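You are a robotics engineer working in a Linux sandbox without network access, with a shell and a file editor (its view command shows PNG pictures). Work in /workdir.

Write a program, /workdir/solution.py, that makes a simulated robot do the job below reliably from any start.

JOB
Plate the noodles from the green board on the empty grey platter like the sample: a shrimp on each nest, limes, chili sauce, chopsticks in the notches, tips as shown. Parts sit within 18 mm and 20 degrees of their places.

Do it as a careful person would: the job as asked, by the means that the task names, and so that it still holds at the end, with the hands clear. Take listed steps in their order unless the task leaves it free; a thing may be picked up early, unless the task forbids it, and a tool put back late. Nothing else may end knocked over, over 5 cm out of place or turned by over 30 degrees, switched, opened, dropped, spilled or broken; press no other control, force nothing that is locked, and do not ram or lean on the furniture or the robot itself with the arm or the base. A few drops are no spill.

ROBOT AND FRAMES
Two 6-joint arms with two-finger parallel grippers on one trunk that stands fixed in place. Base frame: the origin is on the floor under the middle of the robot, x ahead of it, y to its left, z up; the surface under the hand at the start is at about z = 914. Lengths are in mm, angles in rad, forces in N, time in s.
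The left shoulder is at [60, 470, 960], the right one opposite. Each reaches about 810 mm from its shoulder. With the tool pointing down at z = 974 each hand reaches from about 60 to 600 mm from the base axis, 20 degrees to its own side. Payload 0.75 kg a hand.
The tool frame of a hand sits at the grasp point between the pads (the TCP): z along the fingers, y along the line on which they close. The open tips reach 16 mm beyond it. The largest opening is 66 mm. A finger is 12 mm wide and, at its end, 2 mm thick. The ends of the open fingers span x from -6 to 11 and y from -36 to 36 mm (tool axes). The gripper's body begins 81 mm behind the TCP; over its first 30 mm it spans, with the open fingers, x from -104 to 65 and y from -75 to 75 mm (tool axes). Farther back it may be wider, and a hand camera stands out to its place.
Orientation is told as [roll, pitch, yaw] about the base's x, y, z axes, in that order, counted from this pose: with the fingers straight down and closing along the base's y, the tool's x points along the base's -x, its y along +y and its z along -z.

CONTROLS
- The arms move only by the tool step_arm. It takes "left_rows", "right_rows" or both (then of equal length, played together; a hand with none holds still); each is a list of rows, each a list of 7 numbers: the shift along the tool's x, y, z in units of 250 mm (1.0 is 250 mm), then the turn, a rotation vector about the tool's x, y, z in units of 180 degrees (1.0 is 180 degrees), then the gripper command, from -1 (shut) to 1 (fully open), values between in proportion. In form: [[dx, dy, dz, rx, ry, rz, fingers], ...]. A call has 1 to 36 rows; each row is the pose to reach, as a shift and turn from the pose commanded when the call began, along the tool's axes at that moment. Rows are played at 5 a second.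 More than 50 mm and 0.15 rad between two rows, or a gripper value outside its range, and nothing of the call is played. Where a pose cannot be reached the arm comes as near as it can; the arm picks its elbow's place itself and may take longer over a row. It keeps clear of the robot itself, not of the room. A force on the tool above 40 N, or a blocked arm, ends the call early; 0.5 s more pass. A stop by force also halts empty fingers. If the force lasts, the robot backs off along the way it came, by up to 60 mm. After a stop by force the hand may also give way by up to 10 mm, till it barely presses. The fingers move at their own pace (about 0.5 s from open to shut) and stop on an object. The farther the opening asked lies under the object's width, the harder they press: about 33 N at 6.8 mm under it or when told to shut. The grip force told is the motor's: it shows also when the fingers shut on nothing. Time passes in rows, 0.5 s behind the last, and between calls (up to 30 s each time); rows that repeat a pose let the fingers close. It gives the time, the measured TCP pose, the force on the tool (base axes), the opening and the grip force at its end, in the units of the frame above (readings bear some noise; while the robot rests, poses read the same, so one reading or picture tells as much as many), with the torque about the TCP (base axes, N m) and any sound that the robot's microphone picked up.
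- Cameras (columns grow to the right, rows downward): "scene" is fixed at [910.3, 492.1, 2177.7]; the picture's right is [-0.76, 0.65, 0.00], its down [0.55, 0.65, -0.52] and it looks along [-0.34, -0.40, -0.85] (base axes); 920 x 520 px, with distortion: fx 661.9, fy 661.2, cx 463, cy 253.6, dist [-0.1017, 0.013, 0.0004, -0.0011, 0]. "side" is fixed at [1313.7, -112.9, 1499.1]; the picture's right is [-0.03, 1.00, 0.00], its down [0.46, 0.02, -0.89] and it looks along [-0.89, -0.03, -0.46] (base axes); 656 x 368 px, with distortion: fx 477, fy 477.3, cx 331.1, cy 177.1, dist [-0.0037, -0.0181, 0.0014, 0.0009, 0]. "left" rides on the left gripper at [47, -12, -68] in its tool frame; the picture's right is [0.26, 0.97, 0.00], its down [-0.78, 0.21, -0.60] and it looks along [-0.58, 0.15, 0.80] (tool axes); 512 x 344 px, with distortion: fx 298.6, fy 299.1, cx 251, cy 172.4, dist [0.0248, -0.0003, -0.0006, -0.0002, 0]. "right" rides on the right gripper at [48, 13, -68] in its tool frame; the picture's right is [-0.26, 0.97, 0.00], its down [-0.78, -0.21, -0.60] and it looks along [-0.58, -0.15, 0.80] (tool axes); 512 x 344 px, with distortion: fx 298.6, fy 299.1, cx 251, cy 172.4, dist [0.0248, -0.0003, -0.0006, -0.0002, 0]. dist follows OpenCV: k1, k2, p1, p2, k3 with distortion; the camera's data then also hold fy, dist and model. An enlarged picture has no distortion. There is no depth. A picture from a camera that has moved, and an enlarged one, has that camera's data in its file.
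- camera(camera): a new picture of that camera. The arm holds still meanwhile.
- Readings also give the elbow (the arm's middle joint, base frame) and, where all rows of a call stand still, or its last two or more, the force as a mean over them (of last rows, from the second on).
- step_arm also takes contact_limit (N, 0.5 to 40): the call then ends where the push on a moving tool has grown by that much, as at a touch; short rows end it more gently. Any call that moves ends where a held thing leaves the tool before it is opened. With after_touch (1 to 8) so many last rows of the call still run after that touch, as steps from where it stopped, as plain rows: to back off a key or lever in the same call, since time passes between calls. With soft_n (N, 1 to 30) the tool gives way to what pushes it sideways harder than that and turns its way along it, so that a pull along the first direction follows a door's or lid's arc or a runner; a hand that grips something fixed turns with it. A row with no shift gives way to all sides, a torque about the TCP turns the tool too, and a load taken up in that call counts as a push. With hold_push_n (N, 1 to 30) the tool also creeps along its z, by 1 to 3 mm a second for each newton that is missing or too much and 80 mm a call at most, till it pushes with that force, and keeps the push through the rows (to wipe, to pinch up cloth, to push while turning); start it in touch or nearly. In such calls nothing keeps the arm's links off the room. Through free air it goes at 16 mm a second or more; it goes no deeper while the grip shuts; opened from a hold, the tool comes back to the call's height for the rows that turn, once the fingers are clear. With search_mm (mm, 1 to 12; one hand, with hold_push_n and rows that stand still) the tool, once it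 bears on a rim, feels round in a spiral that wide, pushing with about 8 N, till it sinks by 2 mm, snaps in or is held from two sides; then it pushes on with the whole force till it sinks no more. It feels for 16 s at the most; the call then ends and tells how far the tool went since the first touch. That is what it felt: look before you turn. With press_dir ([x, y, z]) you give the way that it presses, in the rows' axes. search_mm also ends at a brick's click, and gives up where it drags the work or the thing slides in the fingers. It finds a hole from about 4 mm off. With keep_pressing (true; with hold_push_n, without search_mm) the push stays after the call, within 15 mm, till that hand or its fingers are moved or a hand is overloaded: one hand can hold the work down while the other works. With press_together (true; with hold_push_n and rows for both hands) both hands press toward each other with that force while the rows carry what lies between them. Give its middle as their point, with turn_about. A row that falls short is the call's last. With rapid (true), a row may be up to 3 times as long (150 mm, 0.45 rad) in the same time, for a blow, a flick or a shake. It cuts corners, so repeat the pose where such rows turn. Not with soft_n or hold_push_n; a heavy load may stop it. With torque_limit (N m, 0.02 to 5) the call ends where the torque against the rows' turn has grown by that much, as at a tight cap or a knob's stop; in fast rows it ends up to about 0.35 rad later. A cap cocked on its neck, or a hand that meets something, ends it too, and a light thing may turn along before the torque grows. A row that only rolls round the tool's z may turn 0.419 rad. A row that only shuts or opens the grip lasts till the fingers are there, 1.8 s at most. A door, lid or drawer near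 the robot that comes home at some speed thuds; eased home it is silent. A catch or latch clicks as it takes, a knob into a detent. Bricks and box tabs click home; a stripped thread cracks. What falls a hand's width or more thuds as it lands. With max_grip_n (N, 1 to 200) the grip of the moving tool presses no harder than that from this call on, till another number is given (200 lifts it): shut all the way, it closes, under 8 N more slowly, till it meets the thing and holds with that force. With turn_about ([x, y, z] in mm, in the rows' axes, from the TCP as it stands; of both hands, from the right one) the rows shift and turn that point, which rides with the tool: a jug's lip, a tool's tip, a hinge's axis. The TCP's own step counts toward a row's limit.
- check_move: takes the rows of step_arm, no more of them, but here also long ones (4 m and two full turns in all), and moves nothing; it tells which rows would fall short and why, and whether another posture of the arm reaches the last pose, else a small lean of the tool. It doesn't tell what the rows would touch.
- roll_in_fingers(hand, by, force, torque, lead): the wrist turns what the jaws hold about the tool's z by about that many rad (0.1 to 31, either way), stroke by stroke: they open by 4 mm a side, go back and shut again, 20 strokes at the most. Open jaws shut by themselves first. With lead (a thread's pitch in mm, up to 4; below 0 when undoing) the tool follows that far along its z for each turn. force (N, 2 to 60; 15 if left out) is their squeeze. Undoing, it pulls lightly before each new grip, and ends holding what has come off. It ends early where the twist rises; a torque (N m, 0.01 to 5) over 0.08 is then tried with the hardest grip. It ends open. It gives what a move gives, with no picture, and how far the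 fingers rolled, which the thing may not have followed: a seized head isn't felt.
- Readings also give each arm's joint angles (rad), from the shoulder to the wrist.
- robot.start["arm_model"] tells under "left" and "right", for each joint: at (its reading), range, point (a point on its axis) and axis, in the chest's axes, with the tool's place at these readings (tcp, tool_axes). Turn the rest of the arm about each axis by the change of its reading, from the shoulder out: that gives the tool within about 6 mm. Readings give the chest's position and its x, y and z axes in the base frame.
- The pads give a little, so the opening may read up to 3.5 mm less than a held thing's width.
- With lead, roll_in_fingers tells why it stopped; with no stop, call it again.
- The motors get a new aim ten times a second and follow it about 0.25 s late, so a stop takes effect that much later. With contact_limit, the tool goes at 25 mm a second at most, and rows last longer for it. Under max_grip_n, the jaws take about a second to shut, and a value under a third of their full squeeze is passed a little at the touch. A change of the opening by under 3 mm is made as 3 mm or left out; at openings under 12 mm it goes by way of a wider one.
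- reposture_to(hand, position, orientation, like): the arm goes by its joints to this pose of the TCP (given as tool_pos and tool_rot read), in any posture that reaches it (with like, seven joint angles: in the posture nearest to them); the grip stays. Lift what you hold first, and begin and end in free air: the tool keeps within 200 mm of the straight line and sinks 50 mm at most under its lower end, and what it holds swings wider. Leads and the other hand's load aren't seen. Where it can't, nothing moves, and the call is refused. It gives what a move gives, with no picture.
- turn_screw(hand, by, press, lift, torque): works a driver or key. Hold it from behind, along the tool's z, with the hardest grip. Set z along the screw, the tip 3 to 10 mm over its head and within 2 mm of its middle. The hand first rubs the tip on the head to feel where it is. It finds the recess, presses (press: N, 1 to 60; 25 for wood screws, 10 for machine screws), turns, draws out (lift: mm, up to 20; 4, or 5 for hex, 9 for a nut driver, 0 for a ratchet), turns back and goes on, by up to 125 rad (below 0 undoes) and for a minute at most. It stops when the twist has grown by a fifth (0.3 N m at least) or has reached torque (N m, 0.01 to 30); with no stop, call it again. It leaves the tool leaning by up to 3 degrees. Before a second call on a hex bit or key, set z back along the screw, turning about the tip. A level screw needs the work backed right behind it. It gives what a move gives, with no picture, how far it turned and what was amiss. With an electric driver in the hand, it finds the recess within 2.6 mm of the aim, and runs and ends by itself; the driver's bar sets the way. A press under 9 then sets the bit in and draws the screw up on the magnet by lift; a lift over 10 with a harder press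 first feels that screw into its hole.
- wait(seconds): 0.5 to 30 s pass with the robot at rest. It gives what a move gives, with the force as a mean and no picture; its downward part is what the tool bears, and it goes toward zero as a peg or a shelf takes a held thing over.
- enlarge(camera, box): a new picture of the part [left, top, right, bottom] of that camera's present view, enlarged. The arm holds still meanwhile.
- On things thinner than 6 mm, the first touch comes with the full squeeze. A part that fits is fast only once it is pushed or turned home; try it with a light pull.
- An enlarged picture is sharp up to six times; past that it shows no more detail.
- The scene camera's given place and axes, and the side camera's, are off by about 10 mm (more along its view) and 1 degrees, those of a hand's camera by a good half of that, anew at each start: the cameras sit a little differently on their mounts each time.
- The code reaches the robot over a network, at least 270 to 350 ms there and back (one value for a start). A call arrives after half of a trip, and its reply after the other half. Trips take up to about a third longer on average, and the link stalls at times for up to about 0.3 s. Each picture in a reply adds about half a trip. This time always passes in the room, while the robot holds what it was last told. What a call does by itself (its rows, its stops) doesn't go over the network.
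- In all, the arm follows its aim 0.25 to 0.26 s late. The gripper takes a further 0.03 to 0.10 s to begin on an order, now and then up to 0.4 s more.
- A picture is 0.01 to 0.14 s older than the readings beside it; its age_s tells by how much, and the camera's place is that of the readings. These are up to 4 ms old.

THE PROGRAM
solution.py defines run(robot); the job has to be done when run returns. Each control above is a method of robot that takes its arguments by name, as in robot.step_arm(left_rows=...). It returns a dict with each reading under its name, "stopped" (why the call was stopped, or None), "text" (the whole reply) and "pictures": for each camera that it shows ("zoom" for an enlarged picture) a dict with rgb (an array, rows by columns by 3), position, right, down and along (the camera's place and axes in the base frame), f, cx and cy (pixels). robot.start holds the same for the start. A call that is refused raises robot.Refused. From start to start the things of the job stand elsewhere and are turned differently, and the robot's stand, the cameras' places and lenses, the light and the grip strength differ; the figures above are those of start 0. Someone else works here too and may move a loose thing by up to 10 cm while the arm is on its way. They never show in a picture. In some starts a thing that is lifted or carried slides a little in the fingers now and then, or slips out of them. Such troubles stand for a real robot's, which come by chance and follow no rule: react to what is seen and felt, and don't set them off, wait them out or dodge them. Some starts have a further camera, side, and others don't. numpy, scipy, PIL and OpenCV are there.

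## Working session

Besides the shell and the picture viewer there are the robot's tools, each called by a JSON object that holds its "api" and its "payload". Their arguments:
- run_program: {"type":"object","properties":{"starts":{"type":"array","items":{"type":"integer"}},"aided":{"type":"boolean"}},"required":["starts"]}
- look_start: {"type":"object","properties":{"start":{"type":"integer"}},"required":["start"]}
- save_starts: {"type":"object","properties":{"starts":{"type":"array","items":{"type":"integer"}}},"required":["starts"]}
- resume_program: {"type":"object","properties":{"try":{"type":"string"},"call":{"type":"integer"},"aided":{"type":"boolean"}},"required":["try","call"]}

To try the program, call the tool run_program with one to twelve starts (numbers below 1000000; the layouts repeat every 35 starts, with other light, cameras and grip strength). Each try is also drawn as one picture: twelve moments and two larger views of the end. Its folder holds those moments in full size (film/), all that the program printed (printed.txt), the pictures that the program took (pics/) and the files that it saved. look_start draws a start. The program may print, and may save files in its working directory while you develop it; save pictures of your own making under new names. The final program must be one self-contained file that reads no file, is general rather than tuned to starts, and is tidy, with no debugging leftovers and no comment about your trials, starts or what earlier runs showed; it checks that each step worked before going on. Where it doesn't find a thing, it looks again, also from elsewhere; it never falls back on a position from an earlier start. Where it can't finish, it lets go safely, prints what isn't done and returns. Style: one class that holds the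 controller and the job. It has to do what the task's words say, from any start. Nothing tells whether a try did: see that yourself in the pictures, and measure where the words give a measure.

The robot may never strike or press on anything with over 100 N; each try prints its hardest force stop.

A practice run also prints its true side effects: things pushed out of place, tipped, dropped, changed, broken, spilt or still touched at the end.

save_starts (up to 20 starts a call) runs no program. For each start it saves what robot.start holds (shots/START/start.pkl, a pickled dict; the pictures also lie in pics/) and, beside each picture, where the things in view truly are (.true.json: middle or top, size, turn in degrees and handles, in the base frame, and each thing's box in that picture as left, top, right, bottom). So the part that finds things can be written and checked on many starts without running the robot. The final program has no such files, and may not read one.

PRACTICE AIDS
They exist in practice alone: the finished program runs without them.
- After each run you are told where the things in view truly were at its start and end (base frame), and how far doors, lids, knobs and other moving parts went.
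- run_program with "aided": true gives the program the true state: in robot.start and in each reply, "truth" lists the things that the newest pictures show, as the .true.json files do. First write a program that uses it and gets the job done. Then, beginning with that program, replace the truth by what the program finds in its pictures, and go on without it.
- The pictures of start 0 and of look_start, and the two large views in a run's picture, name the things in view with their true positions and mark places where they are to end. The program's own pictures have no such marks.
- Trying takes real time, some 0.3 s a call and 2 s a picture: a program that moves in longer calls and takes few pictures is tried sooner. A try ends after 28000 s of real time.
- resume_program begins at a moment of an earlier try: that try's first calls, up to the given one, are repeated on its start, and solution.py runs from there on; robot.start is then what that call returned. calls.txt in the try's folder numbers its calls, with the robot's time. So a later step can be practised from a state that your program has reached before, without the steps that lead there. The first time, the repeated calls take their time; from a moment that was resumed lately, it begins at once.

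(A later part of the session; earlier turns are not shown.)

```bash
cd /workdir; cat src/a_base.py
```

```text
"""Plate noodle nests, shrimps, limes, chili sauce and chopsticks like the sample.

The outlines of the platter, the board and the fingers calibrate the cameras and the arms. Then the
program repeats one round until every place is filled: survey the counter, plan a grip for the next
part, check the part with the hand's camera, carry it over (by way of a free spot where one grip or
one arm does not do) and look at the result. Lengths are in mm and angles in rad.
"""
from types import SimpleNamespace as Record

import cv2
import numpy as np
from scipy.linalg import null_space
from scipy.spatial import ConvexHull
from scipy.spatial.transform import Rotation

# ------------------------------------------------------------------------------------------ geometry
# Poses are 4 x 4 matrices. These helpers also take stacks of them.

X, Y, Z = np.eye(3)
DOWN = np.diag([-1.0, 1.0, -1.0])


def turn(vector):
    vector = np.asarray(vector, float)
    return Rotation.from_rotvec(vector.reshape(-1, 3)).as_matrix().reshape(*vector.shape, 3)


def about(axis, angle):
    return turn(np.multiply.outer(angle, axis))


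def pose(rotation=np.eye(3), position=np.zeros(3)):
    result = np.zeros(np.broadcast_shapes(np.shape(rotation)[:-2], np.shape(position)[:-1]) + (4, 4))
    result[..., :3, :3], result[..., :3, 3], result[..., 3, 3] = rotation, position, 1
    return result


def inverse(frame):
    back = frame[..., :3, :3].swapaxes(-1, -2)
    return pose(back, -(back @ frame[..., :3, 3:])[..., 0])


def transform(frame, points):
    return points @ frame[..., :3, :3].swapaxes(-1, -2) + frame[..., None, :3, 3]


def twist(step):
    """The pose that six numbers give: a shift and a rotation vector."""
    return pose(turn(step[..., 3:]), step[..., :3])


def difference(start, end):
    """The twist that leads from one pose to another, in the axes of the first."""
    change = inverse(start) @ end
    return np.concatenate([change[..., :3, 3], Rotation.from_matrix(change[..., :3, :3]).as_rotvec()], -1)


def shifted(frame, shift):
    return pose(frame[..., :3, :3], frame[..., :3, 3] + shift)


def heading(frame):
    return np.arctan2(frame[..., 1, 0] - frame[..., 0, 1], frame[..., 0, 0] + frame[..., 1, 1])


def lean(frame):
    return np.arccos(np.clip(frame[..., 2, 2], -1, 1))


def wrapped(angle):
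    return (angle + np.pi) % (2 * np.pi) - np.pi


def grid(*axes):
    return np.stack(np.meshgrid(*axes, indexing='ij'), -1).reshape(-1, len(axes)).astype(float)


def unit(vectors):
    return vectors / np.linalg.norm(vectors, axis=-1, keepdims=True)


def lookup(image, pixels, mode=cv2.INTER_LINEAR):
    """The image's values at an array of (column, row) pairs."""
    flat = np.atleast_2d(pixels.reshape(-1, *pixels.shape[-2:])).astype(np.float32)
    values = cv2.remap(image, flat, None, mode, borderMode=cv2.BORDER_REPLICATE)
    return values.reshape(pixels.shape[:-1] + image.shape[2:])


# ------------------------------------------------------------------------------------------ the arms

SIDE = {'left': -1, 'right': 1}
UPPER_ARM, FOREARM, HAND = np.array([60.0, 0.0, 300.0]), 300.0, 199.7
JOINT_RANGE = np.array([[-3.05, -1.81, 0.04, -3.05, -1.83, -3.05], [3.05, 1.22, 3.10, 3.05, 2.19, 3.05]])
STRETCH = 600.0  # farthest that the wrist is taken from the shoulder


def shoulder(hand):
    return np.array([60.0, -470.0 * SIDE[hand], 960.0])


def tool_of(hand, joints):
    """Forward kinematics. All joints turn about +z or +y here, on both arms."""
    frame = pose(position=shoulder(hand))
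    links = (0 * Z, 0 * Z, UPPER_ARM, FOREARM * Z, 0 * Z, 0 * Z)
    for k, (axis, link) in enumerate(zip((Z, Y, Y, Z, Y, Z), links)):
        frame = frame @ pose(about(axis, joints[..., k]), link)
    return frame @ pose(position=HAND * Z)


def wrist_of(hand, tool):
    return tool[..., :3, 3] - HAND * tool[..., :3, 2] - shoulder(hand)


def joints_of(hand, tool):
    """Inverse kinematics, elbow up."""
    wrist, upper = wrist_of(hand, tool), np.linalg.norm(UPPER_ARM)
    span = np.clip(np.linalg.norm(wrist, axis=-1), 20, upper + FOREARM - 0.01)
    bearing = np.arctan2(wrist[..., 1], wrist[..., 0])
    rise = np.arctan2(wrist[..., 2], np.hypot(wrist[..., 0], wrist[..., 1]))
    rise = rise + np.arccos((upper ** 2 + span ** 2 - FOREARM ** 2) / (2 * upper * span))
    bend = np.arccos((span ** 2 - upper ** 2 - FOREARM ** 2) / (2 * upper * FOREARM))
    lift, pitch = np.arctan2(UPPER_ARM[2], UPPER_ARM[0]) - rise, np.pi / 2 - rise + bend
    rest = about(Y, -pitch) @ about(Z, -bearing) @ tool[..., :3, :3]
    return np.stack([bearing, lift, pitch - lift, np.arctan2(rest[..., 1, 2], rest[..., 0, 2]), lean(rest),
                     np.arctan2(rest[..., 2, 1], -rest[..., 2, 0])], -1)


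def slack(hand, joints):
    """How far each joint sags under the arm's weight, and how far friction holds it off that place."""
    out = np.hypot(*wrist_of(hand, tool_of(hand, joints))[:2]) / 1000 - 0.5
    return (np.radians([0, 1.25 + 2.52 * out, 0.48, 0, 0.06, 0]),
            np.radians([0.14, max(0.83 + 1.81 * out, 0.2), 0.35, 0.11, 0.15, 0.15]))


# ------------------------------------------------------------------------------------------ shapes


def solid(pieces, spacing, part=lambda points, normals: np.zeros(len(points), int)):
    """A shape made of convex pieces, with evenly spread points on its surface, each in a part of it."""
    hulls, rng, samples = [ConvexHull(piece) for piece in pieces], np.random.default_rng(0), []
    for hull in hulls:
        corners = hull.points[hull.simplices]
        areas = np.linalg.norm(np.cross(corners[:, 1] - corners[:, 0], corners[:, 2] - corners[:, 0]), axis=1)
        faces = rng.choice(len(areas), int(20 * hull.area / spacing ** 2) + 1, p=areas / areas.sum())
        points = np.einsum('nk,nkd->nd', rng.dirichlet(np.ones(3), len(faces)), corners[faces])
        depth = np.min([(points @ other.equations[:, :3].T + other.equations[:, 3]).max(1) for other in hulls], 0)
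        samples.append(np.c_[points, hull.equations[faces, :3]][depth > -0.1])
    samples = np.vstack(samples)
    cells = np.c_[np.round(samples[:, :3] / spacing), np.round(samples[:, 3:] * 0.75)]
    _, cell, counts = np.unique(cells, axis=0, return_inverse=True, return_counts=True)
    means = np.stack([np.bincount(cell.ravel(), column) for column in samples.T], 1) / counts[:, None]
    points, normals = means[counts > 2, :3], unit(means[counts > 2, 3:])
    corners = np.vstack([hull.points[hull.vertices] for hull in hulls])
    corners = corners[np.unique(np.round(corners / spacing * 1.5), axis=0, return_index=True)[1]]
    return Record(pieces=pieces, planes=[hull.equations for hull in hulls], points=points, normals=normals,
                  areas=counts[counts > 2] * spacing ** 2 / 20, parts=part(points, normals),
                  skin=np.vstack([points, corners]))


def lathe(radii, heights):
    angles = np.linspace(0, 2 * np.pi, 28, endpoint=False)
    return np.vstack([np.c_[r * np.cos(angles), r * np.sin(angles), 0 * angles + z] for r, z in zip(radii, heights)])


def ball(x, y, z, radius):
    return lathe(radius * np.sin(np.linspace(0.2, 2.94, 8)), radius * np.cos(np.linspace(0.2, 2.94, 8)))[::2] + (x, y, z)


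def lime_shape():
    """A 60 degree wedge that lies on a cut face, with its edge along x and its skin toward +y."""
    along, across = grid(np.linspace(0, np.pi, 17), np.linspace(0, np.pi / 3, 6)).T
    points = np.c_[27.3 * np.cos(along), 24.9 * np.sin(along) * np.cos(across), 24.9 * np.sin(along) * np.sin(across)]
    return solid([points - (0, 12.6, 10.4)], 3.5, lambda points, normals: (normals[:, 1] > 0.05).astype(int))


def shrimp_shape():
    """A curl that is open toward -y, with its head at +x."""
    joints = [ball(*row) for row in ((15.5, 2.3, 1, 8), (9.6, 8.8, 1, 8.8), (1.3, 12, 1, 8.7), (-8.7, 9.8, 0.8, 7.7),
                                     (-14.2, 3.3, 0.5, 7.2), (-16, -4, 0.5, 5.5), (-14.2, -12.4, 0.5, 3.8))]
    tail = np.vstack([ball(-12.7, -14, 0.7, 4.7), ball(-11.4, -19.6, 0.7, 3.3), ball(-6.4, -12.2, 1, 2.4)])
    return solid([np.vstack(pair) for pair in zip(joints, joints[1:])] + [tail], 3.5,
                 lambda points, normals: (points[:, 1] < -11).astype(int))


def stick_shape():
    """A square chopstick along y, with its bare tip at +y."""
    lengths = np.linspace(-110, 110, 23)
    halves = np.interp(lengths, (-110, 60, 110), (4.1, 3.3, 2.4))
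    return solid([np.vstack([grid((-h, h), (y,), (-h, h)) for y, h in zip(lengths, halves)])], 4,
                 lambda points, normals: (points[:, 1] > 60).astype(int))


def board_shape():
    rounding = ball(0, 0, 0, 3.5)
    return solid([np.vstack([rounding + corner for corner in grid((-167, 167), (-121.7, 121.7), (3.5, 6.5))])], 40)


COUNTER = 914.0
FINGER = solid([np.vstack([grid((-2.1, 7.8), (0, 1.8), (16,)), grid((-25, 24), (6.3,), (-48,)),
                           grid((-13, 20.6), (29.8,), (-48,))])], 5)
TRAYS = {'platter': solid([grid((-160.2, 160.2), (-85, 85), (16.8, 17))], 40), 'board': board_shape()}
TRAY_SIZE = {'platter': (320, 170), 'board': (340, 250)}
PLATTER_FLOOR, PLATTER_RIM, BOARD_TOP, NOTCHES = 5.0, 18.0, 10.0, (108.0, 134.0)

# Each kind of part: its number, its shape about its middle, half its height, whether it is round, and for
# each part of its surface how well each colour speaks for it.
KINDS = {
    'nest': Record(count=3, half=15, round=True, looks=[{'nest': 1, 'shrimp': 0.35, 'flesh': 0.3}],
                   shape=solid([lathe((24.3, 27.9, 28.7, 28.3, 26, 23.9), (-15, -11, -4, 4, 11, 15))], 5)),
    'shrimp': Record(count=3, half=7, round=False, shape=shrimp_shape(),
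                     looks=[{'shrimp': 1, 'red': 0.5, 'nest': 0.15}, {'red': 2, 'shrimp': 0.2}]),
    'lime': Record(count=2, half=10.4, round=False, shape=lime_shape(),
                   looks=[{'flesh': 1, 'skin': 0.5}, {'skin': 1, 'flesh': 0.55}]),
    'dish': Record(count=1, half=11, round=True, looks=[{'blue': 1, 'red': 0.3}, {'red': 1, 'blue': 0.8}],
                   shape=solid([lathe((20.6, 24.8, 25.6, 26.5), (-11, -8, -1, 11))], 5,
                               lambda points, normals: (normals[:, 2] > 0.9).astype(int))),
    'stick': Record(count=2, half=4, round=False, shape=stick_shape(),
                    looks=[{'red': 1, 'shrimp': 0.2}, {'shrimp': 0.9, 'nest': 0.7, 'counter': 0.4}]),
}

# ------------------------------------------------------------------------------------------ pictures

# A pixel's features are log(R/G), log(G/B) and log(G), all relative to the counter's, and the log of its
# texture. Each colour is a sum of Gaussians: weight, means, deviations, correlation of the first two.
COLOURS = (
    ('counter', 2.28, (0.00, 0.00, 0.00, -4.46), (0.013, 0.026, 0.10, 0.32), 0.56),
    ('counter', 0.69, (-0.01, -0.05, -0.01, -3.91), (0.035, 0.076, 0.21, 0.72), 0.91),
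    ('counter', 0.80, (0.07, 0.05, -0.35, -4.10), (0.060, 0.080, 0.35, 0.50), 0.60),
    ('board', 1.97, (-0.40, -0.16, -0.54, -3.86), (0.031, 0.031, 0.16, 0.47), 0.00),
    ('board', 0.30, (-0.38, -0.14, -0.90, -3.50), (0.070, 0.060, 0.30, 0.70), 0.00),
    ('platter', 1.43, (-0.19, -0.38, -0.20, -4.31), (0.011, 0.021, 0.14, 0.35), 0.31),
    ('platter', 0.57, (-0.18, -0.36, -0.49, -3.33), (0.020, 0.044, 0.27, 0.70), 0.71),
    ('robot', 0.99, (-0.08, -0.21, -1.52, -3.36), (0.047, 0.082, 0.27, 0.62), 0.75),
    ('nest', 0.72, (0.02, 0.31, -0.07, -2.59), (0.038, 0.136, 0.19, 0.52), 0.70),
    ('nest', 0.27, (0.00, 0.33, -0.35, -1.75), (0.100, 0.200, 0.31, 0.47), 0.50),
    ('shrimp', 0.53, (0.07, 0.12, 0.05, -2.14), (0.053, 0.073, 0.17, 0.52), 0.70),
    ('shrimp', 0.46, (0.18, 0.20, -0.46, -1.45), (0.120, 0.137, 0.32, 0.42), 0.71),
    ('skin', 0.50, (-0.57, 0.72, -0.36, -2.38), (0.071, 0.190, 0.23, 0.66), -0.37),
    ('flesh', 0.50, (-0.27, 0.29, -0.03, -2.69), (0.064, 0.179, 0.22, 0.94), -0.07),
    ('blue', 0.22, (-0.31, -0.48, -0.50, -1.17), (0.096, 0.090, 0.27, 0.47), 0.39),
    ('blue', 0.28, (-0.57, -0.48, -0.73, -2.49), (0.156, 0.062, 0.21, 0.80), 0.49),
    ('red', 0.71, (0.50, -0.11, -0.68, -1.46), (0.185, 0.166, 0.29, 0.76), 0.41),
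    ('red', 0.29, (0.81, -0.15, -1.41, -0.88), (0.163, 0.089, 0.36, 0.59), 0.34),
)
SURFACES = {'counter': (0, 0, 0), 'board': (-0.40, -0.16, -0.52), 'platter': (-0.19, -0.38, -0.22)}
NEUTRAL = 0.4  # evidence that speaks neither for a part nor against it


def rays_of(view, pixels):
    return np.concatenate([(pixels - view.centre) / view.f, np.ones_like(pixels[..., :1])], -1)


def project(view, points):
    """Pixels of points that are given in the camera's frame."""
    return points[..., :2] / np.maximum(points[..., 2:], 1e-3) * view.f + view.centre


def white_balance(features, white):
    """The counter's colour: the offset that best explains these pixels as counter, board or platter."""
    offsets = features[:, None, :3] - np.array(list(SURFACES.values()))
    for width in (0.12, 0.08, 0.05, 0.04, 0.03, 0.03):
        weights = np.exp(-0.5 * (((offsets - white) / (width, width, 0.3)) ** 2).sum(-1))
        white = (np.einsum('nk,nkc->c', weights, offsets) + 5 * white) / (weights.sum() + 5)
    return white


def develop(picture, white):
    """A picture without distortion, with its features and the chance of each colour at each pixel."""
    rgb, f, centre = picture['rgb'], picture['f'], np.array([picture['cx'], picture['cy']])
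    height, width = rgb.shape[:2]
    lens, ideal = ([[f, 0, centre[0]], [0, fy, centre[1]], [0, 0, 1]] for fy in (picture.get('fy', f), f))
    source = cv2.initUndistortRectifyMap(np.array(lens), np.array(picture.get('dist', [0.0] * 5)), None,
                                         np.array(ideal), (width, height), cv2.CV_32FC2)[0]
    axes = Rotation.from_matrix(np.array([picture[name] for name in ('right', 'down', 'along')]).T).as_matrix()
    view = Record(f=f, centre=centre, told=pose(axes, picture['position']),
                  hidden=((source < 2) | (source > (width - 3, height - 3))).any(-1))
    logs = np.log(cv2.GaussianBlur(lookup(rgb.astype(np.float32), source), (0, 0), 0.9) + 6)
    colour = np.dstack([logs[..., 0] - logs[..., 1], logs[..., 1] - logs[..., 2], logs[..., 1]])
    rays = rays_of(view, np.indices((width, height)).T.astype(np.float32)) @ axes.T
    depth = (view.told[2, 3] - COUNTER - 10) / np.maximum(-rays[..., 2], 0.1)
    spots = view.told[:2, 3] + rays[::8, ::8, :2] * depth[::8, ::8, None]
    view.white = white_balance(colour[::8, ::8][(np.abs(spots - (450, 150)) < (170, 650)).all(-1)], white)
    colour -= view.white.astype(np.float32)
    slope = sum(gain * cv2.Sobel(colour[..., k], -1, d, 1 - d, scale=1 / 8) ** 2
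                for k, gain in ((0, 9), (2, 1)) for d in (0, 1))
    texture = np.log(cv2.medianBlur(np.sqrt(slope), 5) * np.sqrt(f / depth).astype(np.float32) + 0.004)
    channels, view.chance = [*cv2.split(colour), texture], {}
    for name, weight, means, deviations, link in COLOURS:
        a, b, light, rough = ((channel - m) / d for channel, m, d in zip(channels, means, deviations))
        distance = (a - link * b) ** 2 / (1 - link ** 2) + b * b + light * light + rough * rough
        peak = float(weight / np.prod(deviations) / np.sqrt(1 - link ** 2))
        view.chance[name] = view.chance.get(name, 0) + peak * np.exp(-0.5 * np.minimum(distance, 80))
    total = sum(view.chance.values()) + 0.003
    view.chance = {name: density / total for name, density in view.chance.items()}
    view.colour = colour * np.array([1, 1, 0.5], np.float32)
    return view


def silhouette(view, shape, placed, margin=0):
    """The pixels that a shape covers; placed is its pose in the camera's frame."""
    mask = np.zeros(view.hidden.shape, np.uint8)
    for piece in shape.pieces:
        points = transform(placed, piece)
        if (points[:, 2] > 8).sum() > 2:
            hull = cv2.convexHull(np.round(8 * project(view, points[points[:, 2] > 8])).astype(np.int32))
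            cv2.fillConvexPoly(mask, hull, 1, shift=3)
            if margin:
                cv2.polylines(mask, [hull], True, 1, 2 * margin, shift=3)
    return mask > 0


def outline(view, shape, placed, hidden, spacing):
    """Points along the visible outline of a shape, in its own frame, and their outward normals in the picture."""
    eye, points, normals = inverse(placed)[:3, 3], [], []
    for piece, planes in zip(shape.pieces, shape.planes):
        axis, rays = -planes[np.argmax(planes @ np.append(eye, 1)), :3], piece - eye
        flat = rays @ null_space([axis]) / np.maximum(rays @ axis, 1e-3)[:, None]
        corners = piece[cv2.convexHull(flat.astype(np.float32), returnPoints=False)[:, 0]]
        sides = np.roll(corners, -1, 0) - corners
        across = np.cross(sides, unit(corners + sides / 2 - eye))
        ends = np.append(0, np.cumsum(np.linalg.norm(across, axis=1)))
        side, share = np.divmod(np.interp(np.arange(spacing / 2, ends[-1], spacing), ends, np.arange(len(ends))), 1)
        side = side.astype(int)
        points.append(corners[side] + share[:, None] * sides[side])
        normals.append(across[side] * np.sign((across[side] * (points[-1] - piece.mean(0))).sum(1))[:, None])
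    points, normals = np.vstack(points), unit(np.vstack(normals) @ placed[:2, :3].T)
    seen = transform(placed, points)
    if len(shape.pieces) > 1:
        hidden = hidden | silhouette(view, shape, placed)
    covered = lookup(hidden.view(np.uint8), project(view, seen) + 2 * normals, cv2.INTER_NEAREST)
    keep = (seen[:, 2] > 10) & (covered == 0)
    return points[keep], normals[keep]


def find_edges(view, evidence, pixels, normals, reach, band):
    """Along each normal, the offset to the colour step where the evidence ends, and how clear that is (0 to 1)."""
    offsets = np.arange(-reach - band - 2, reach + band + 3)
    lines, at = pixels[:, None] + offsets[:, None] * normals[:, None], np.arange(band + 2, len(offsets) - band - 2)
    colour, sums = lookup(view.colour, lines), np.cumsum(lookup(evidence, lines), 1)
    step = np.linalg.norm(colour[:, at + 1] + colour[:, at + 2] - colour[:, at - 1] - colour[:, at - 2], axis=2) / 2
    ending = (sums[:, at - 2] - sums[:, at - 2 - band] - sums[:, at + 1 + band] + sums[:, at + 1]) / band
    peak = np.pad((step[:, 1:-1] >= step[:, :-2]) & (step[:, 1:-1] > step[:, 2:]), ((0, 0), (1, 1)))
    peak &= lookup(view.hidden.view(np.uint8), lines[:, at], cv2.INTER_NEAREST) == 0
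    clear = peak * np.minimum(step / 0.15, 1) * np.clip(1.5 * ending, 0.1, 1)
    best = ((clear + 0.2 * peak * step) * np.exp(-(offsets[at] / reach) ** 2)).argmax(1).clip(1, len(at) - 2)
    before, top, after = (step[np.arange(len(best)), best + k] for k in (-1, 0, 1))
    fine = np.clip(0.5 * (before - after) / np.minimum(before - 2 * top + after, -1e-6), -1, 1)
    return offsets[at][best] + fine, clear[np.arange(len(best)), best]


def fit_outlines(view, sights, placer, mean, spread, reaches):
    """Update a Gaussian estimate so that shapes lie on their outlines in a picture.

    A sight has a shape, its evidence picture, a mask of what hides it and a spacing; placer gives their poses
    in the camera's frame for a state. Gives the new mean and covariance, and each sight's matched share.
    """
    state, prior = mean.copy(), np.linalg.inv(spread)
    slopes = [difference(base, moved) / 1e-5 for base, moved in zip(placer(mean), placer(mean + 1e-5 * np.eye(len(mean))))]
    for reach in reaches:
        information, pull, shares = prior.copy(), prior @ (mean - state), []
        for sight, placed, slope in zip(sights, placer(state), slopes):
            points, normals = outline(view, sight.shape, placed, sight.hidden, sight.spacing)
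            if len(points) < 8:
                shares.append(np.nan)
                continue
            seen = transform(placed, points)
            scale = view.f / seen[:, 2]
            pixel_reach = int(np.clip(reach * np.median(scale), 3, 90))
            offsets, clear = find_edges(view, sight.evidence, project(view, seen), normals, pixel_reach,
                                        int(np.clip(2 * np.median(scale), 2, 6)))
            push = np.c_[normals, -(normals * seen[:, :2]).sum(1) / seen[:, 2]] @ placed[:3, :3] * scale[:, None]
            jacobian = np.c_[push, np.cross(points, push)] @ slope.T
            noise = max(pixel_reach / 3, 0.9)
            weights = clear / (1 + (offsets / noise) ** 2)
            shares.append(np.mean(weights > 0.25))
            weights = weights / noise ** 2 / max(3, len(points) / 25)
            information += jacobian.T @ (weights[:, None] * jacobian)
            pull += jacobian.T @ (weights * offsets)
        state += np.linalg.solve(information, pull)
    return state, np.linalg.inv(information), np.array(shares)


def evidence_for(view, kind, hidden):
    """One picture for each part of the kind's surface."""
    layers = np.dstack([sum(gain * view.chance[name] for name, gain in look.items()) for look in KINDS[kind].looks])
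    layers[hidden] = NEUTRAL
    return layers


def agreement(view, kind, evidence, placed):
    """For poses in the camera's frame: the area (square pixels) that speaks for the part, and its whole area."""
    shape = KINDS[kind].shape
    seen = transform(placed.astype(np.float32), shape.points.astype(np.float32))
    facing = -np.einsum('...d,...d', seen, shape.normals @ placed[..., :3, :3].swapaxes(-1, -2))
    areas = np.maximum(facing, 0) * shape.areas * view.f ** 2 / np.maximum(seen[..., 2], 50) ** 3
    found = lookup(evidence, project(view, seen))[..., np.arange(len(shape.parts)), shape.parts]
    return (areas * (found - NEUTRAL)).sum(-1), areas.sum(-1)


def climb(judge, starts, spread, rounds, rng):
    """Random search from each start. judge gives corrected poses and their values."""
    best, top = judge(starts)
    for k in range(rounds):
        steps = rng.normal(size=(len(best), 40, 6)) * rng.uniform(0, 1.4, (len(best), 40, 6)) * spread * 0.78 ** k
        tried, values = judge(pose(turn(steps[..., 3:]) @ best[:, None, :3, :3], best[:, None, :3, 3] + steps[..., :3]))
        rows, winners = np.arange(len(best)), values.argmax(1)
        better = values[rows, winners] > top
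        best[better], top[better] = tried[rows, winners][better], values[rows, winners][better]
    return best[top.argmax()], top.max()


# ------------------------------------------------------------------------------------------ the counter from above

MAP_ORIGIN, MAP_SIZE = np.array([220.0, -480.0]), (500, 1180)  # one pixel is one mm


def relief(name):
    """Heights of a tray over the counter, in a picture about its middle with two pixels to the mm."""
    u, v = np.meshgrid(np.arange(-360, 361) / 2, np.arange(-270, 271) / 2)
    length, width = TRAY_SIZE[name]
    if name == 'board':
        rests = (np.abs(np.abs(u + 40) - 65) < 6) & (np.abs(v + 73) < 37)
        heights = np.where(rests, BOARD_TOP + 14, BOARD_TOP)
    else:
        notch = np.clip(PLATTER_RIM + 2 * (np.abs(u[..., None] - NOTCHES).min(-1) - 6.5), PLATTER_RIM - 4, PLATTER_RIM)
        heights = np.where((np.abs(u) < length / 2 - 6) & (np.abs(v) < width / 2 - 6), PLATTER_FLOOR, notch)
    return np.where((np.abs(u) <= length / 2) & (np.abs(v) <= width / 2), heights, 0).astype(np.float32)


RELIEFS = {name: relief(name) for name in TRAYS}


def height_at(heights, points):
    return lookup(heights, points[..., :2] - MAP_ORIGIN, cv2.INTER_NEAREST)


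def lowered(shape, poses, heights):
    """The poses moved up or down until the shape just touches the ground."""
    points = transform(poses, shape.skin)
    return shifted(poses, (height_at(heights, points) - points[..., 2]).max(-1)[..., None] * Z)


def with_things(heights, things):
    """The height map with these things standing on it."""
    heights = heights.copy()
    for thing in things:
        for piece in KINDS[thing.kind].shape.pieces:
            points = transform(thing.pose, piece)
            hull = cv2.convexHull(np.round(points[:, :2] - MAP_ORIGIN).astype(np.int32))
            mask = cv2.fillConvexPoly(np.zeros(heights.shape, np.uint8), hull, 1) > 0
            heights[mask] = np.maximum(heights[mask], points[:, 2].max())
    return heights


def from_above(view, image, height, step):
    """A picture laid on the map at a height (one number, or a map with that step)."""
    spots = grid(np.arange(0, MAP_SIZE[1], step), np.arange(0, MAP_SIZE[0], step))[:, ::-1] + MAP_ORIGIN
    spots = spots.reshape(-1, len(range(0, MAP_SIZE[0], step)), 2)
    points = np.dstack([spots, np.broadcast_to(height, spots.shape[:2])])
    return lookup(image, project(view, transform(inverse(view.pose), points))), spots
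```

```bash
cd /workdir; cat src/b_see.py; cat dev/t1.py; cat dev/mk.sh
```

```text
# The calibration is one vector. Each entry: its prior deviations.
CALIBRATION = {
    'scene': (12, 12, 20, 0.018, 0.018, 0.018),
    'platter': (25, 25, 0.08), 'board': (25, 25, 0.08),
    **{(hand, 'joints'): (0.012, 0.004, 0.005, 0.045, 0.035, 0.05) for hand in SIDE},
    **{(hand, 'base'): (5, 4, 1) for hand in SIDE},
    **{(hand, 'tool'): (0.8, 0.5, 0.5) for hand in SIDE},
    **{(hand, 'eye'): (4, 4, 7, 0.006, 0.006, 0.006) for hand in SIDE},
    'shake': (0.4, 0.4, 0.4, 0.002, 0.002, 0.002),
}
SLOT = {name: slice(end - len(CALIBRATION[name]), end)
        for name, end in zip(CALIBRATION, np.cumsum([len(entry) for entry in CALIBRATION.values()]))}
POSE_SPREAD = np.diag(np.square([2, 2, 2, 0.07, 0.07, 0.07]))


class Plater:
    """The controller and the job."""

    def __init__(self, robot):
        self.robot, self.readings, self.rng = robot, robot.start, np.random.default_rng(0)
        self.spread = np.diag(np.concatenate(list(CALIBRATION.values())) ** 2.0)
        self.state = np.zeros(len(self.spread))
        self.white = {camera: np.array([0.2, 0.35, 5.0]) for camera in ('scene', *SIDE)}
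        self.mount = {hand: inverse(self.read_tool(hand)) @ develop(robot.start['pictures'][hand], self.white[hand]).told
                      for hand in SIDE}
        self.aim = {hand: joints_of(hand, self.read_tool(hand)) for hand in SIDE}
        self.grip = {hand: 1.0 for hand in SIDE}
        self.things, self.held, self.notch_vote, self.ground = [], None, 0.0, None

    # -------------------------------------------------------------------------------------- where things are

    def read_tool(self, hand):
        axes = Rotation.from_euler('xyz', self.readings[hand + '_tool_rot']).as_matrix() @ DOWN
        return pose(axes, self.readings[hand + '_tool_pos'])

    def true_tool(self, hand, joints, state):
        tool = tool_of(hand, joints + state[..., SLOT[hand, 'joints']]) @ pose(position=state[..., SLOT[hand, 'tool']])
        return shifted(tool, state[..., SLOT[hand, 'base']])

    def tool(self, hand):
        """Where the tool truly is."""
        return self.true_tool(hand, joints_of(hand, self.read_tool(hand)), self.state)

    def joints_for(self, hand, tool):
        """The joint readings at which the tool is truly at this pose."""
        tool = shifted(tool, -self.state[SLOT[hand, 'base']]) @ pose(position=-self.state[SLOT[hand, 'tool']])
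        return joints_of(hand, tool) - self.state[SLOT[hand, 'joints']]

    def eye(self, hand, state):
        return self.mount[hand] @ twist(state[..., SLOT[hand, 'eye']])

    def camera(self, view, state):
        if view.name == 'scene':
            steady = view.told @ twist(state[..., SLOT['scene']])
        else:
            joints = joints_of(view.name, view.told @ inverse(self.mount[view.name]))
            steady = self.true_tool(view.name, joints, state) @ self.eye(view.name, state)
        return steady @ twist(state[..., SLOT['shake']])

    def tray(self, name, state=None):
        place = (self.state if state is None else state)[..., SLOT[name]]
        return pose(about(Z, place[..., 2]), place * (1, 1, 0) + COUNTER * Z)

    def fingers(self, hand):
        """The poses of the two fingers in the tool's frame; one is the other's mirror image."""
        finger = pose(position=self.readings[hand + '_gripper_width'] / 2 * Y)
        return [finger, np.diag([1.0, -1.0, 1.0, 1.0]) @ finger]

    def forget(self, name, value=0.0):
        slot = SLOT[name]
        self.state[slot], self.spread[slot], self.spread[:, slot] = value, 0, 0
        self.spread[slot, slot] = np.diag(np.square(CALIBRATION[name]))

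    def map_ground(self):
        self.ground = np.full(MAP_SIZE[::-1], COUNTER, np.float32)
        for name, heights in RELIEFS.items():
            back = 2 * (inverse(self.tray(name)) @ pose(position=np.append(MAP_ORIGIN, 0)))[:2, [0, 1, 3]]
            back[:, 2] += np.array(heights.shape[::-1]) // 2
            laid = cv2.warpAffine(heights, back, MAP_SIZE, flags=cv2.INTER_NEAREST | cv2.WARP_INVERSE_MAP)
            self.ground = np.maximum(self.ground, COUNTER + laid)

    def support(self, kind):
        """The height map that a part of this kind can lie on."""
        return with_things(self.ground, [thing for thing in self.things if kind == 'shrimp' and thing.kind == 'nest'])

    # -------------------------------------------------------------------------------------- seeing

    def picture(self, camera, points=None):
        """A new view; of the scene camera enlarged so that it just shows these points."""
        if points is None:
            picture = self.robot.camera(camera=camera)['pictures'][camera]
        else:
            lens = self.robot.start['pictures'][camera]
            seen = transform(inverse(self.scene_pose), points)
            flat = seen[:, :2] / seen[:, 2:]
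            pixels = flat * (1 + lens['dist'][0] * (flat ** 2).sum(1, keepdims=True)) * lens['f'] + (lens['cx'], lens['cy'])
            whole = np.array(lens['rgb'].shape[1::-1])
            size = whole * np.clip((np.ptp(pixels, axis=0) / whole).max(), 1 / 6, 1)
            corner = np.clip((pixels.min(0) + pixels.max(0) - size) / 2, 0, whole - size)
            picture = self.robot.enlarge(camera=camera, box=[int(v) for v in (*corner, *(corner + size))])['pictures']['zoom']
        view = develop(picture, self.white[camera])
        view.name, self.white[camera] = camera, view.white
        self.forget('shake')
        view.pose, view.frame = self.camera(view, self.state), view.hidden
        if camera in SIDE:
            self.hide_fingers(view)
        return view

    def hide_fingers(self, view):
        view.hidden = view.frame.copy()
        for finger in self.fingers(view.name):
            view.hidden |= silhouette(view, FINGER, inverse(self.eye(view.name, self.state)) @ finger, 4)

    def fit_fingers(self, view, reaches):
        """Find the place of a hand's camera on the hand."""
        view.hidden, fingers = view.frame, self.fingers(view.name)
        sights = [Record(shape=FINGER, evidence=view.chance['robot'], hidden=view.frame, spacing=1)] * 2
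        mirrored = solid([FINGER.pieces[0] * (1, -1, 1)], 20)
        sights[1] = Record(**{**vars(sights[0]), 'shape': mirrored})
        places = [pose(position=finger[:3, 3]) for finger in fingers]
        state, spread, shares = fit_outlines(
            view, sights, lambda state: [inverse(self.eye(view.name, state)) @ place for place in places],
            self.state, self.spread, reaches)
        if shares.min() > 0.5:
            self.state, self.spread = state, spread
        self.hide_fingers(view)
        return shares.min() > 0.5

    def find_trays(self, view, names):
        """Find trays anew, as rectangles of their colour and size. The sample's platter is the less empty one."""
        for name in names:
            chance, spots = from_above(view, view.chance[name], COUNTER + 12, 2)
            mask = ((chance > 0.5) & (spots[..., 0] > 265)).astype(np.uint8)
            count, labels = cv2.connectedComponents(cv2.morphologyEx(mask, cv2.MORPH_OPEN, np.ones((3, 3), np.uint8)))
            best = None
            for label in range(1, count):
                inside = spots[labels == label].astype(np.float32)
                middle, size, angle = cv2.minAreaRect(inside)
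                if np.abs(np.array(sorted(size)[::-1]) - TRAY_SIZE[name]).max() < 45 and len(inside) > (best or (0,))[0]:
                    best = len(inside), (*middle, np.radians(angle + 90 * (size[0] < size[1])))
            if best is None:
                return False
            old = self.state[SLOT[name]][2]
            self.forget(name, (*best[1][:2], old + wrapped(2 * (best[1][2] - old)) / 2))
        self.map_ground()
        return True

    def cover(self, view, things, margin=3):
        hidden = view.hidden.copy()
        for thing in things:
            hidden |= silhouette(view, KINDS[thing.kind].shape, inverse(view.pose) @ thing.pose, margin)
        return hidden

    def fit_trays(self, view, reaches, names=tuple(TRAYS)):
        """Refine the calibration on the trays' outlines. Gives the trays that are not where they were thought to be."""
        hidden, sights = self.cover(view, self.things + [self.held] * bool(self.held)), []
        for name in names:
            purity = np.exp(-0.5 * ((view.colour[..., :2] - np.float32(SURFACES[name][:2])) ** 2).sum(-1) / 0.08 ** 2)
            sights.append(Record(shape=TRAYS[name], evidence=purity, hidden=hidden, spacing=4))
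        state, spread, shares = fit_outlines(
            view, sights, lambda state: [inverse(self.camera(view, state)) @ self.tray(name, state) for name in names],
            self.state, self.spread, reaches)
        view.shares = dict(zip(names, shares))
        wrong = [name for name, share in zip(names, shares) if share < 0.4]
        if wrong:
            others = [name for name in names if name not in wrong]
            return wrong + (self.fit_trays(view, reaches, others) if others else [])
        self.state, self.spread = state, spread
        view.pose = self.camera(view, state)
        self.map_ground()
        return []

    def weigh_notches(self, view):
        """Add to the vote on which end of the platter has the notches: there the rim's brightness varies."""
        rims = np.array([grid(end * np.arange(96, 147), side * np.array([80.5, 82, 83.5]), (17,))
                         for end in (1, -1) for side in (1, -1)])
        pixels = project(view, transform(inverse(view.pose) @ self.tray('platter'), rims))
        if not lookup(self.cover(view, self.things).view(np.uint8), pixels, cv2.INTER_NEAREST).any():
            light = lookup(view.colour, pixels)[..., 2].reshape(2, 2, -1, 3)
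            variation = np.abs(light[:, :, 3:] - light[:, :, :-3]).mean((1, 2, 3))
            self.notch_vote += np.log(variation[0] / variation[1])

    def judge(self, view, kind, hidden, near):
        """A function that lays poses of a part down and tells how well they match the picture."""
        evidence, heights, back = evidence_for(view, kind, hidden), self.support(kind), inverse(view.pose)
        area = agreement(view, kind, evidence, back @ near)[1].mean() * (1 - NEUTRAL)

        def judge(poses):
            poses = lowered(KINDS[kind].shape, poses, heights)
            rise = poses[..., 2, 3] - near[..., 2, 3].mean()
            return poses, agreement(view, kind, evidence, back @ poses)[0] / area - 0.015 * rise
        return judge

    def quality(self, view, thing, hidden):
        """The share of a thing that is in view, and how well that share matches (1 is best)."""
        placed = inverse(view.pose) @ thing.pose
        evidence = evidence_for(view, thing.kind, hidden)
        match, area = agreement(view, thing.kind, evidence, placed)
        evidence[~hidden] = NEUTRAL + 1
        visible = agreement(view, thing.kind, evidence, placed)[0]
        return visible / area, match / max(visible, 1e-6) / (1 - NEUTRAL)

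    def polish(self, view, thing, hidden):
        """Fit a thing's outline, with what was known of its pose as the prior."""
        kind, placed = KINDS[thing.kind], inverse(view.pose) @ thing.pose
        evidence = np.minimum(evidence_for(view, thing.kind, view.frame).max(-1), 1)
        sight = Record(shape=kind.shape, evidence=evidence, hidden=hidden, spacing=2)
        step, spread, shares = fit_outlines(view, [sight], lambda step: [placed @ twist(step)], np.zeros(6),
                                            thing.spread, (3, 3, 2, 2, 1.5, 1.2))
        thing.edge = shares[0]
        if shares[0] > 0.35:
            thing.pose, thing.spread = thing.pose @ twist(step), spread + POSE_SPREAD / 40

    def in_front(self, view, thing):
        distance = [np.linalg.norm(other.pose[:3, 3] - view.pose[:3, 3]) - 2 * other.pose[2, 3]
                    for other in (thing, *self.things)]
        nearer = [other for other, d in zip(self.things, distance[1:]) if d < distance[0] and other is not thing]
        return nearer + [self.held] * bool(self.held)

    def seat(self, thing):
        """Give a newly found thing its prior: sure in height and tilt where it lies flat."""
        flat = lean(thing.pose) < 0.12
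        if flat:
            level = pose(about(Z, heading(thing.pose)), thing.pose[:3, 3])
            thing.pose = lowered(KINDS[thing.kind].shape, level, self.support(thing.kind))
        thing.spread = POSE_SPREAD * (np.array([1, 1, 0.1, 0.2, 0.2, 1]) if flat else 2)

    def track(self, view):
        """Refine the things that this view shows, and drop those that are no longer there."""
        for thing in list(self.things):
            hidden = self.cover(view, self.in_front(view, thing))
            visible, match = self.quality(view, thing, hidden)
            if visible < 0.35 or np.linalg.norm(thing.pose[:3, 3] - view.pose[:3, 3]) > view.f / 0.8:
                continue
            judge = self.judge(view, thing.kind, hidden, thing.pose)
            found, value = climb(judge, thing.pose[None], np.array([4, 4, 0, 0.12, 0.12, 0.15]), 7, self.rng)
            moved = Record(kind=thing.kind, pose=found)
            new_visible, new_match = self.quality(view, moved, hidden)
            if new_match * new_visible > match * visible + 0.08:
                thing.pose, match = found, new_match
                self.seat(thing)
            thing.match = match
            if match < 0.55:
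                self.things.remove(thing)
            else:
                self.polish(view, thing, hidden)
                thing.view = view if visible > 0.5 else thing.view

    def detect(self, view):
        """Look for the parts that are not known yet."""
        for name, kind in KINDS.items():
            for attempt in range(kind.count + 2):
                if sum(thing.kind == name for thing in self.things + [self.held] * bool(self.held)) == kind.count:
                    break
                others = [thing for thing in self.things if not (name == 'shrimp' and thing.kind == 'nest')]
                hidden = self.cover(view, others + [self.held] * bool(self.held), 1)
                if attempt == 0:
                    guesses = self.guesses(view, name, hidden)
                starts = next(guesses, None)
                if starts is None:
                    break
                judge = self.judge(view, name, hidden, starts)
                found = climb(judge, starts, np.array([5, 5, 0, 0.25, 0.25, 0.3 if name != 'stick' else 0.04]), 12, self.rng)[0]
                thing = Record(kind=name, pose=found, view=view)
                visible, thing.match = self.quality(view, thing, hidden)
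                if visible > 0.5 and thing.match > 0.7:
                    self.seat(thing)
                    self.polish(view, thing, self.cover(view, self.in_front(view, thing)))
                    self.things.append(thing)

    def guesses(self, view, name, hidden):
        """Yield groups of starting poses, one for each likely place of a part, from its outline as seen from above."""
        kind, heights = KINDS[name], self.support(name)[::2, ::2]
        evidence = evidence_for(view, name, hidden)[..., 0] * ~hidden
        if name == 'shrimp':
            evidence += view.chance['red'] * ~hidden
        elif name != 'stick':
            evidence = evidence_for(view, name, hidden).max(-1) * ~hidden
        above, spots = from_above(view, evidence, heights + kind.half, 2)
        above[self.out_of_bounds(spots)] = 0
        above[np.linalg.norm(spots - view.pose[:2, 3], axis=-1) > view.f / 0.6] = 0
        angles, size = np.linspace(0, 2 * np.pi, 90 if name == 'stick' else 1, endpoint=False), 57 if name == 'stick' else 16
        responses = []
        for angle in angles:
            points = kind.shape.points[kind.shape.parts == 0] if name == 'stick' else kind.shape.points
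            template = np.zeros((2 * size + 1,) * 2, np.float32)
            hull = cv2.convexHull(np.round((points @ about(Z, angle).T)[:, :2] / 2 + size).astype(np.int32))
            cv2.fillConvexPoly(template, hull, 1)
            responses.append(cv2.filter2D(above, -1, template / template.sum(), borderType=cv2.BORDER_CONSTANT))
        response, angle_at = np.max(responses, 0), angles[np.argmax(responses, 0)]
        while response.max() > 0.3:
            at = np.unravel_index(response.argmax(), response.shape)
            spot, angle = np.append(spots[at], heights[at] + kind.half), angle_at[at]
            local = (spots - spots[at]) @ about(Z, angle)[:2, :2]
            response[np.linalg.norm(local / ((12, 130) if name == 'stick' else 36), axis=-1) < 1] = 0
            if name == 'stick':
                yield pose(about(Z, np.array([angle, angle + np.pi])), spot - np.outer((0, 50), about(Z, angle)[:, 1]))
            else:
                yield pose(about(Z, np.linspace(0, 2 * np.pi, 2 if kind.round else 8, endpoint=False)), spot)

    def out_of_bounds(self, spots):
        """Spots that belong to the sample, the stove or the robot."""
        platter = np.abs(transform(inverse(self.tray('platter')), np.dstack([spots, spots[..., :1]]))[..., :2])
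        beyond = spots[..., 1] < self.tray('platter')[1, 3] - 130
        return (spots[..., 0] < 262) | (spots[..., 0] > 690) | beyond & (platter > (175, 100)).any(-1)

    def observe(self, view, reaches=(3, 2, 1.5)):
        wrong = self.fit_trays(view, reaches)
        self.track(view)
        self.detect(view)
        return wrong
import sys,time,pickle; t0=time.time()
from sol import *; import data; from mont import mont
print('import',time.time()-t0,{k:(len(v.shape.points),len(v.shape.skin)) for k,v in KINDS.items()},len(FINGER.skin))
np.set_printoptions(linewidth=220,suppress=True,precision=1)
PAR,BA=pickle.load(open('b1.pkl','rb')); MAPK={'nest':'nest','shrimp':'shrimp','wedge':'lime','dish':'dish','chop':'stick'}
def draw(P,view,rgb):
    im=np.clip(np.exp(np.dstack([2*view.colour[...,2]-view.colour[...,1],2*view.colour[...,2],2*view.colour[...,2]+view.colour[...,0]]))*[105,148,182],0,255).astype(np.uint8)
    for sh,T in [(KINDS[t.kind].shape,t.pose) for t in P.things+[P.held]*bool(P.held)]+[(TRAYS[n],P.tray(n)) for n in TRAYS]:
        pl=inverse(view.pose)@T; X,n=outline(view,sh,pl,view.hidden,2.5)
        for u in project(view,transform(pl,X)): cv2.circle(im,tuple(np.round(u*8).astype(int)),6,(255,0,255),-1,cv2.LINE_AA,3)
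    return im
if __name__=='__main__':
 for s in map(int,sys.argv[1:]):
    L,E=data.load(f'/workdir/runs/006_start{s}'); start=dict(L[0][2]); start['pictures']={c:dict(p,rgb=np.zeros((520,920,3) if c=='scene' else (344,512,3),np.uint8)) for c,p in start['pictures'].items()}
    R=Record(start=start); P=Plater(R); ims=[]
    def get(e):
        R.camera=lambda camera:{'pictures':{camera:data.pic(e)}}; P.readings={**start,**e['state']}; v=P.picture(e['cam']); return v
    def report(tag):
        var=BA[s]; G=P.tray('board')@inverse(var['board'].T); G=G if abs(heading(G))<1 else P.tray('board')@pose(about(Z,np.pi))@inverse(var['board'].T); o=[]
        for k,t in var.items():
            if getattr(t,'shape','') in MAPK:
                kind=MAPK[t.shape]; T=G@t.T@pose(position=KINDS[kind].half*Z); c=[x for x in P.things if x.kind==kind]; x=min(c,key=lambda x:np.linalg.norm(x.pose[:3,3]-T[:3,3])) if c else None
                if x is None or np.linalg.norm(x.pose[:3,3]-T[:3,3])>25: o.append(kind+':MISS'); continue
                a=np.degrees(np.arccos(np.clip(x.pose[:3,2]@T[:3,2],-1,1))) if KINDS[kind].round else np.degrees(np.linalg.norm(difference(T,x.pose)[3:]))
                o.append(f"{kind[:2]}{'*' if t.tilted else ''} {np.linalg.norm(x.pose[:3,3]-T[:3,3]):.1f}/{a:.0f} m{x.match:.2f} e{x.edge:.2f}")
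        print(s,tag,len(P.things),' | '.join(o))
    t0=time.time(); v=get(E[0]); ok=P.find_trays(v,TRAYS); w=P.fit_trays(v,(20,15,10,6,4)); t1=time.time()
    for e in E[1:3]:
        v=get(e); w=P.observe(v,(8,6,4,3,2,1.5)); P.weigh_notches(v); ims.append(draw(P,v,0))
    print(s,ok,w,v.shares,'vote',round(P.notch_vote,2),'platter yaw err',np.degrees(wrapped(heading(P.tray('platter'))-heading(BA[s]['platter'].T))).round(1),'time',round(t1-t0,1),round(time.time()-t1,1)); report('scene')
    if ((P.things[-1].pose[:3,3]-P.tray('board')[:3,3])@P.tray('board')[:3,1]>0): P.state[SLOT['board']][2]+=np.pi; P.map_ground()
    for h in SIDE:
        H=[e for e in E if e['cam']==h and not e['zoom']]; v=get(H[0]); ok=P.fit_fingers(v,(14,10,8,6,4,2,1,.7)); sh=[]; t1=time.time()
        for i,e in enumerate(H[1:]):
            v=get(e)
            if i<5: w=P.fit_trays(v,(25,20,15,10,7,5,3,2,1.5))
            else: w=P.observe(v)
            sh.append(''.join(f'{k[0]}{x*10:.0f}' for k,x in v.shares.items() if x==x)+'!'*len(w))
            if i in(5,7,9): ims.append(draw(P,v,0))
        print('  ',h,ok,np.degrees(P.state[SLOT[h,'joints']]),P.state[SLOT[h,'base']],P.state[SLOT[h,'eye']][:3],' '.join(sh),round(time.time()-t1,1))
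    report('hands'); cv2.imwrite(f't1_{s}.png',np.vstack([mont(ims[:2],2,768),mont(ims[2:],3)]))
#!/bin/bash
cd /workdir/src; cat a_base.py b_see.py $(ls [c-z]_*.py 2>/dev/null) > ../dev/sol.py
```

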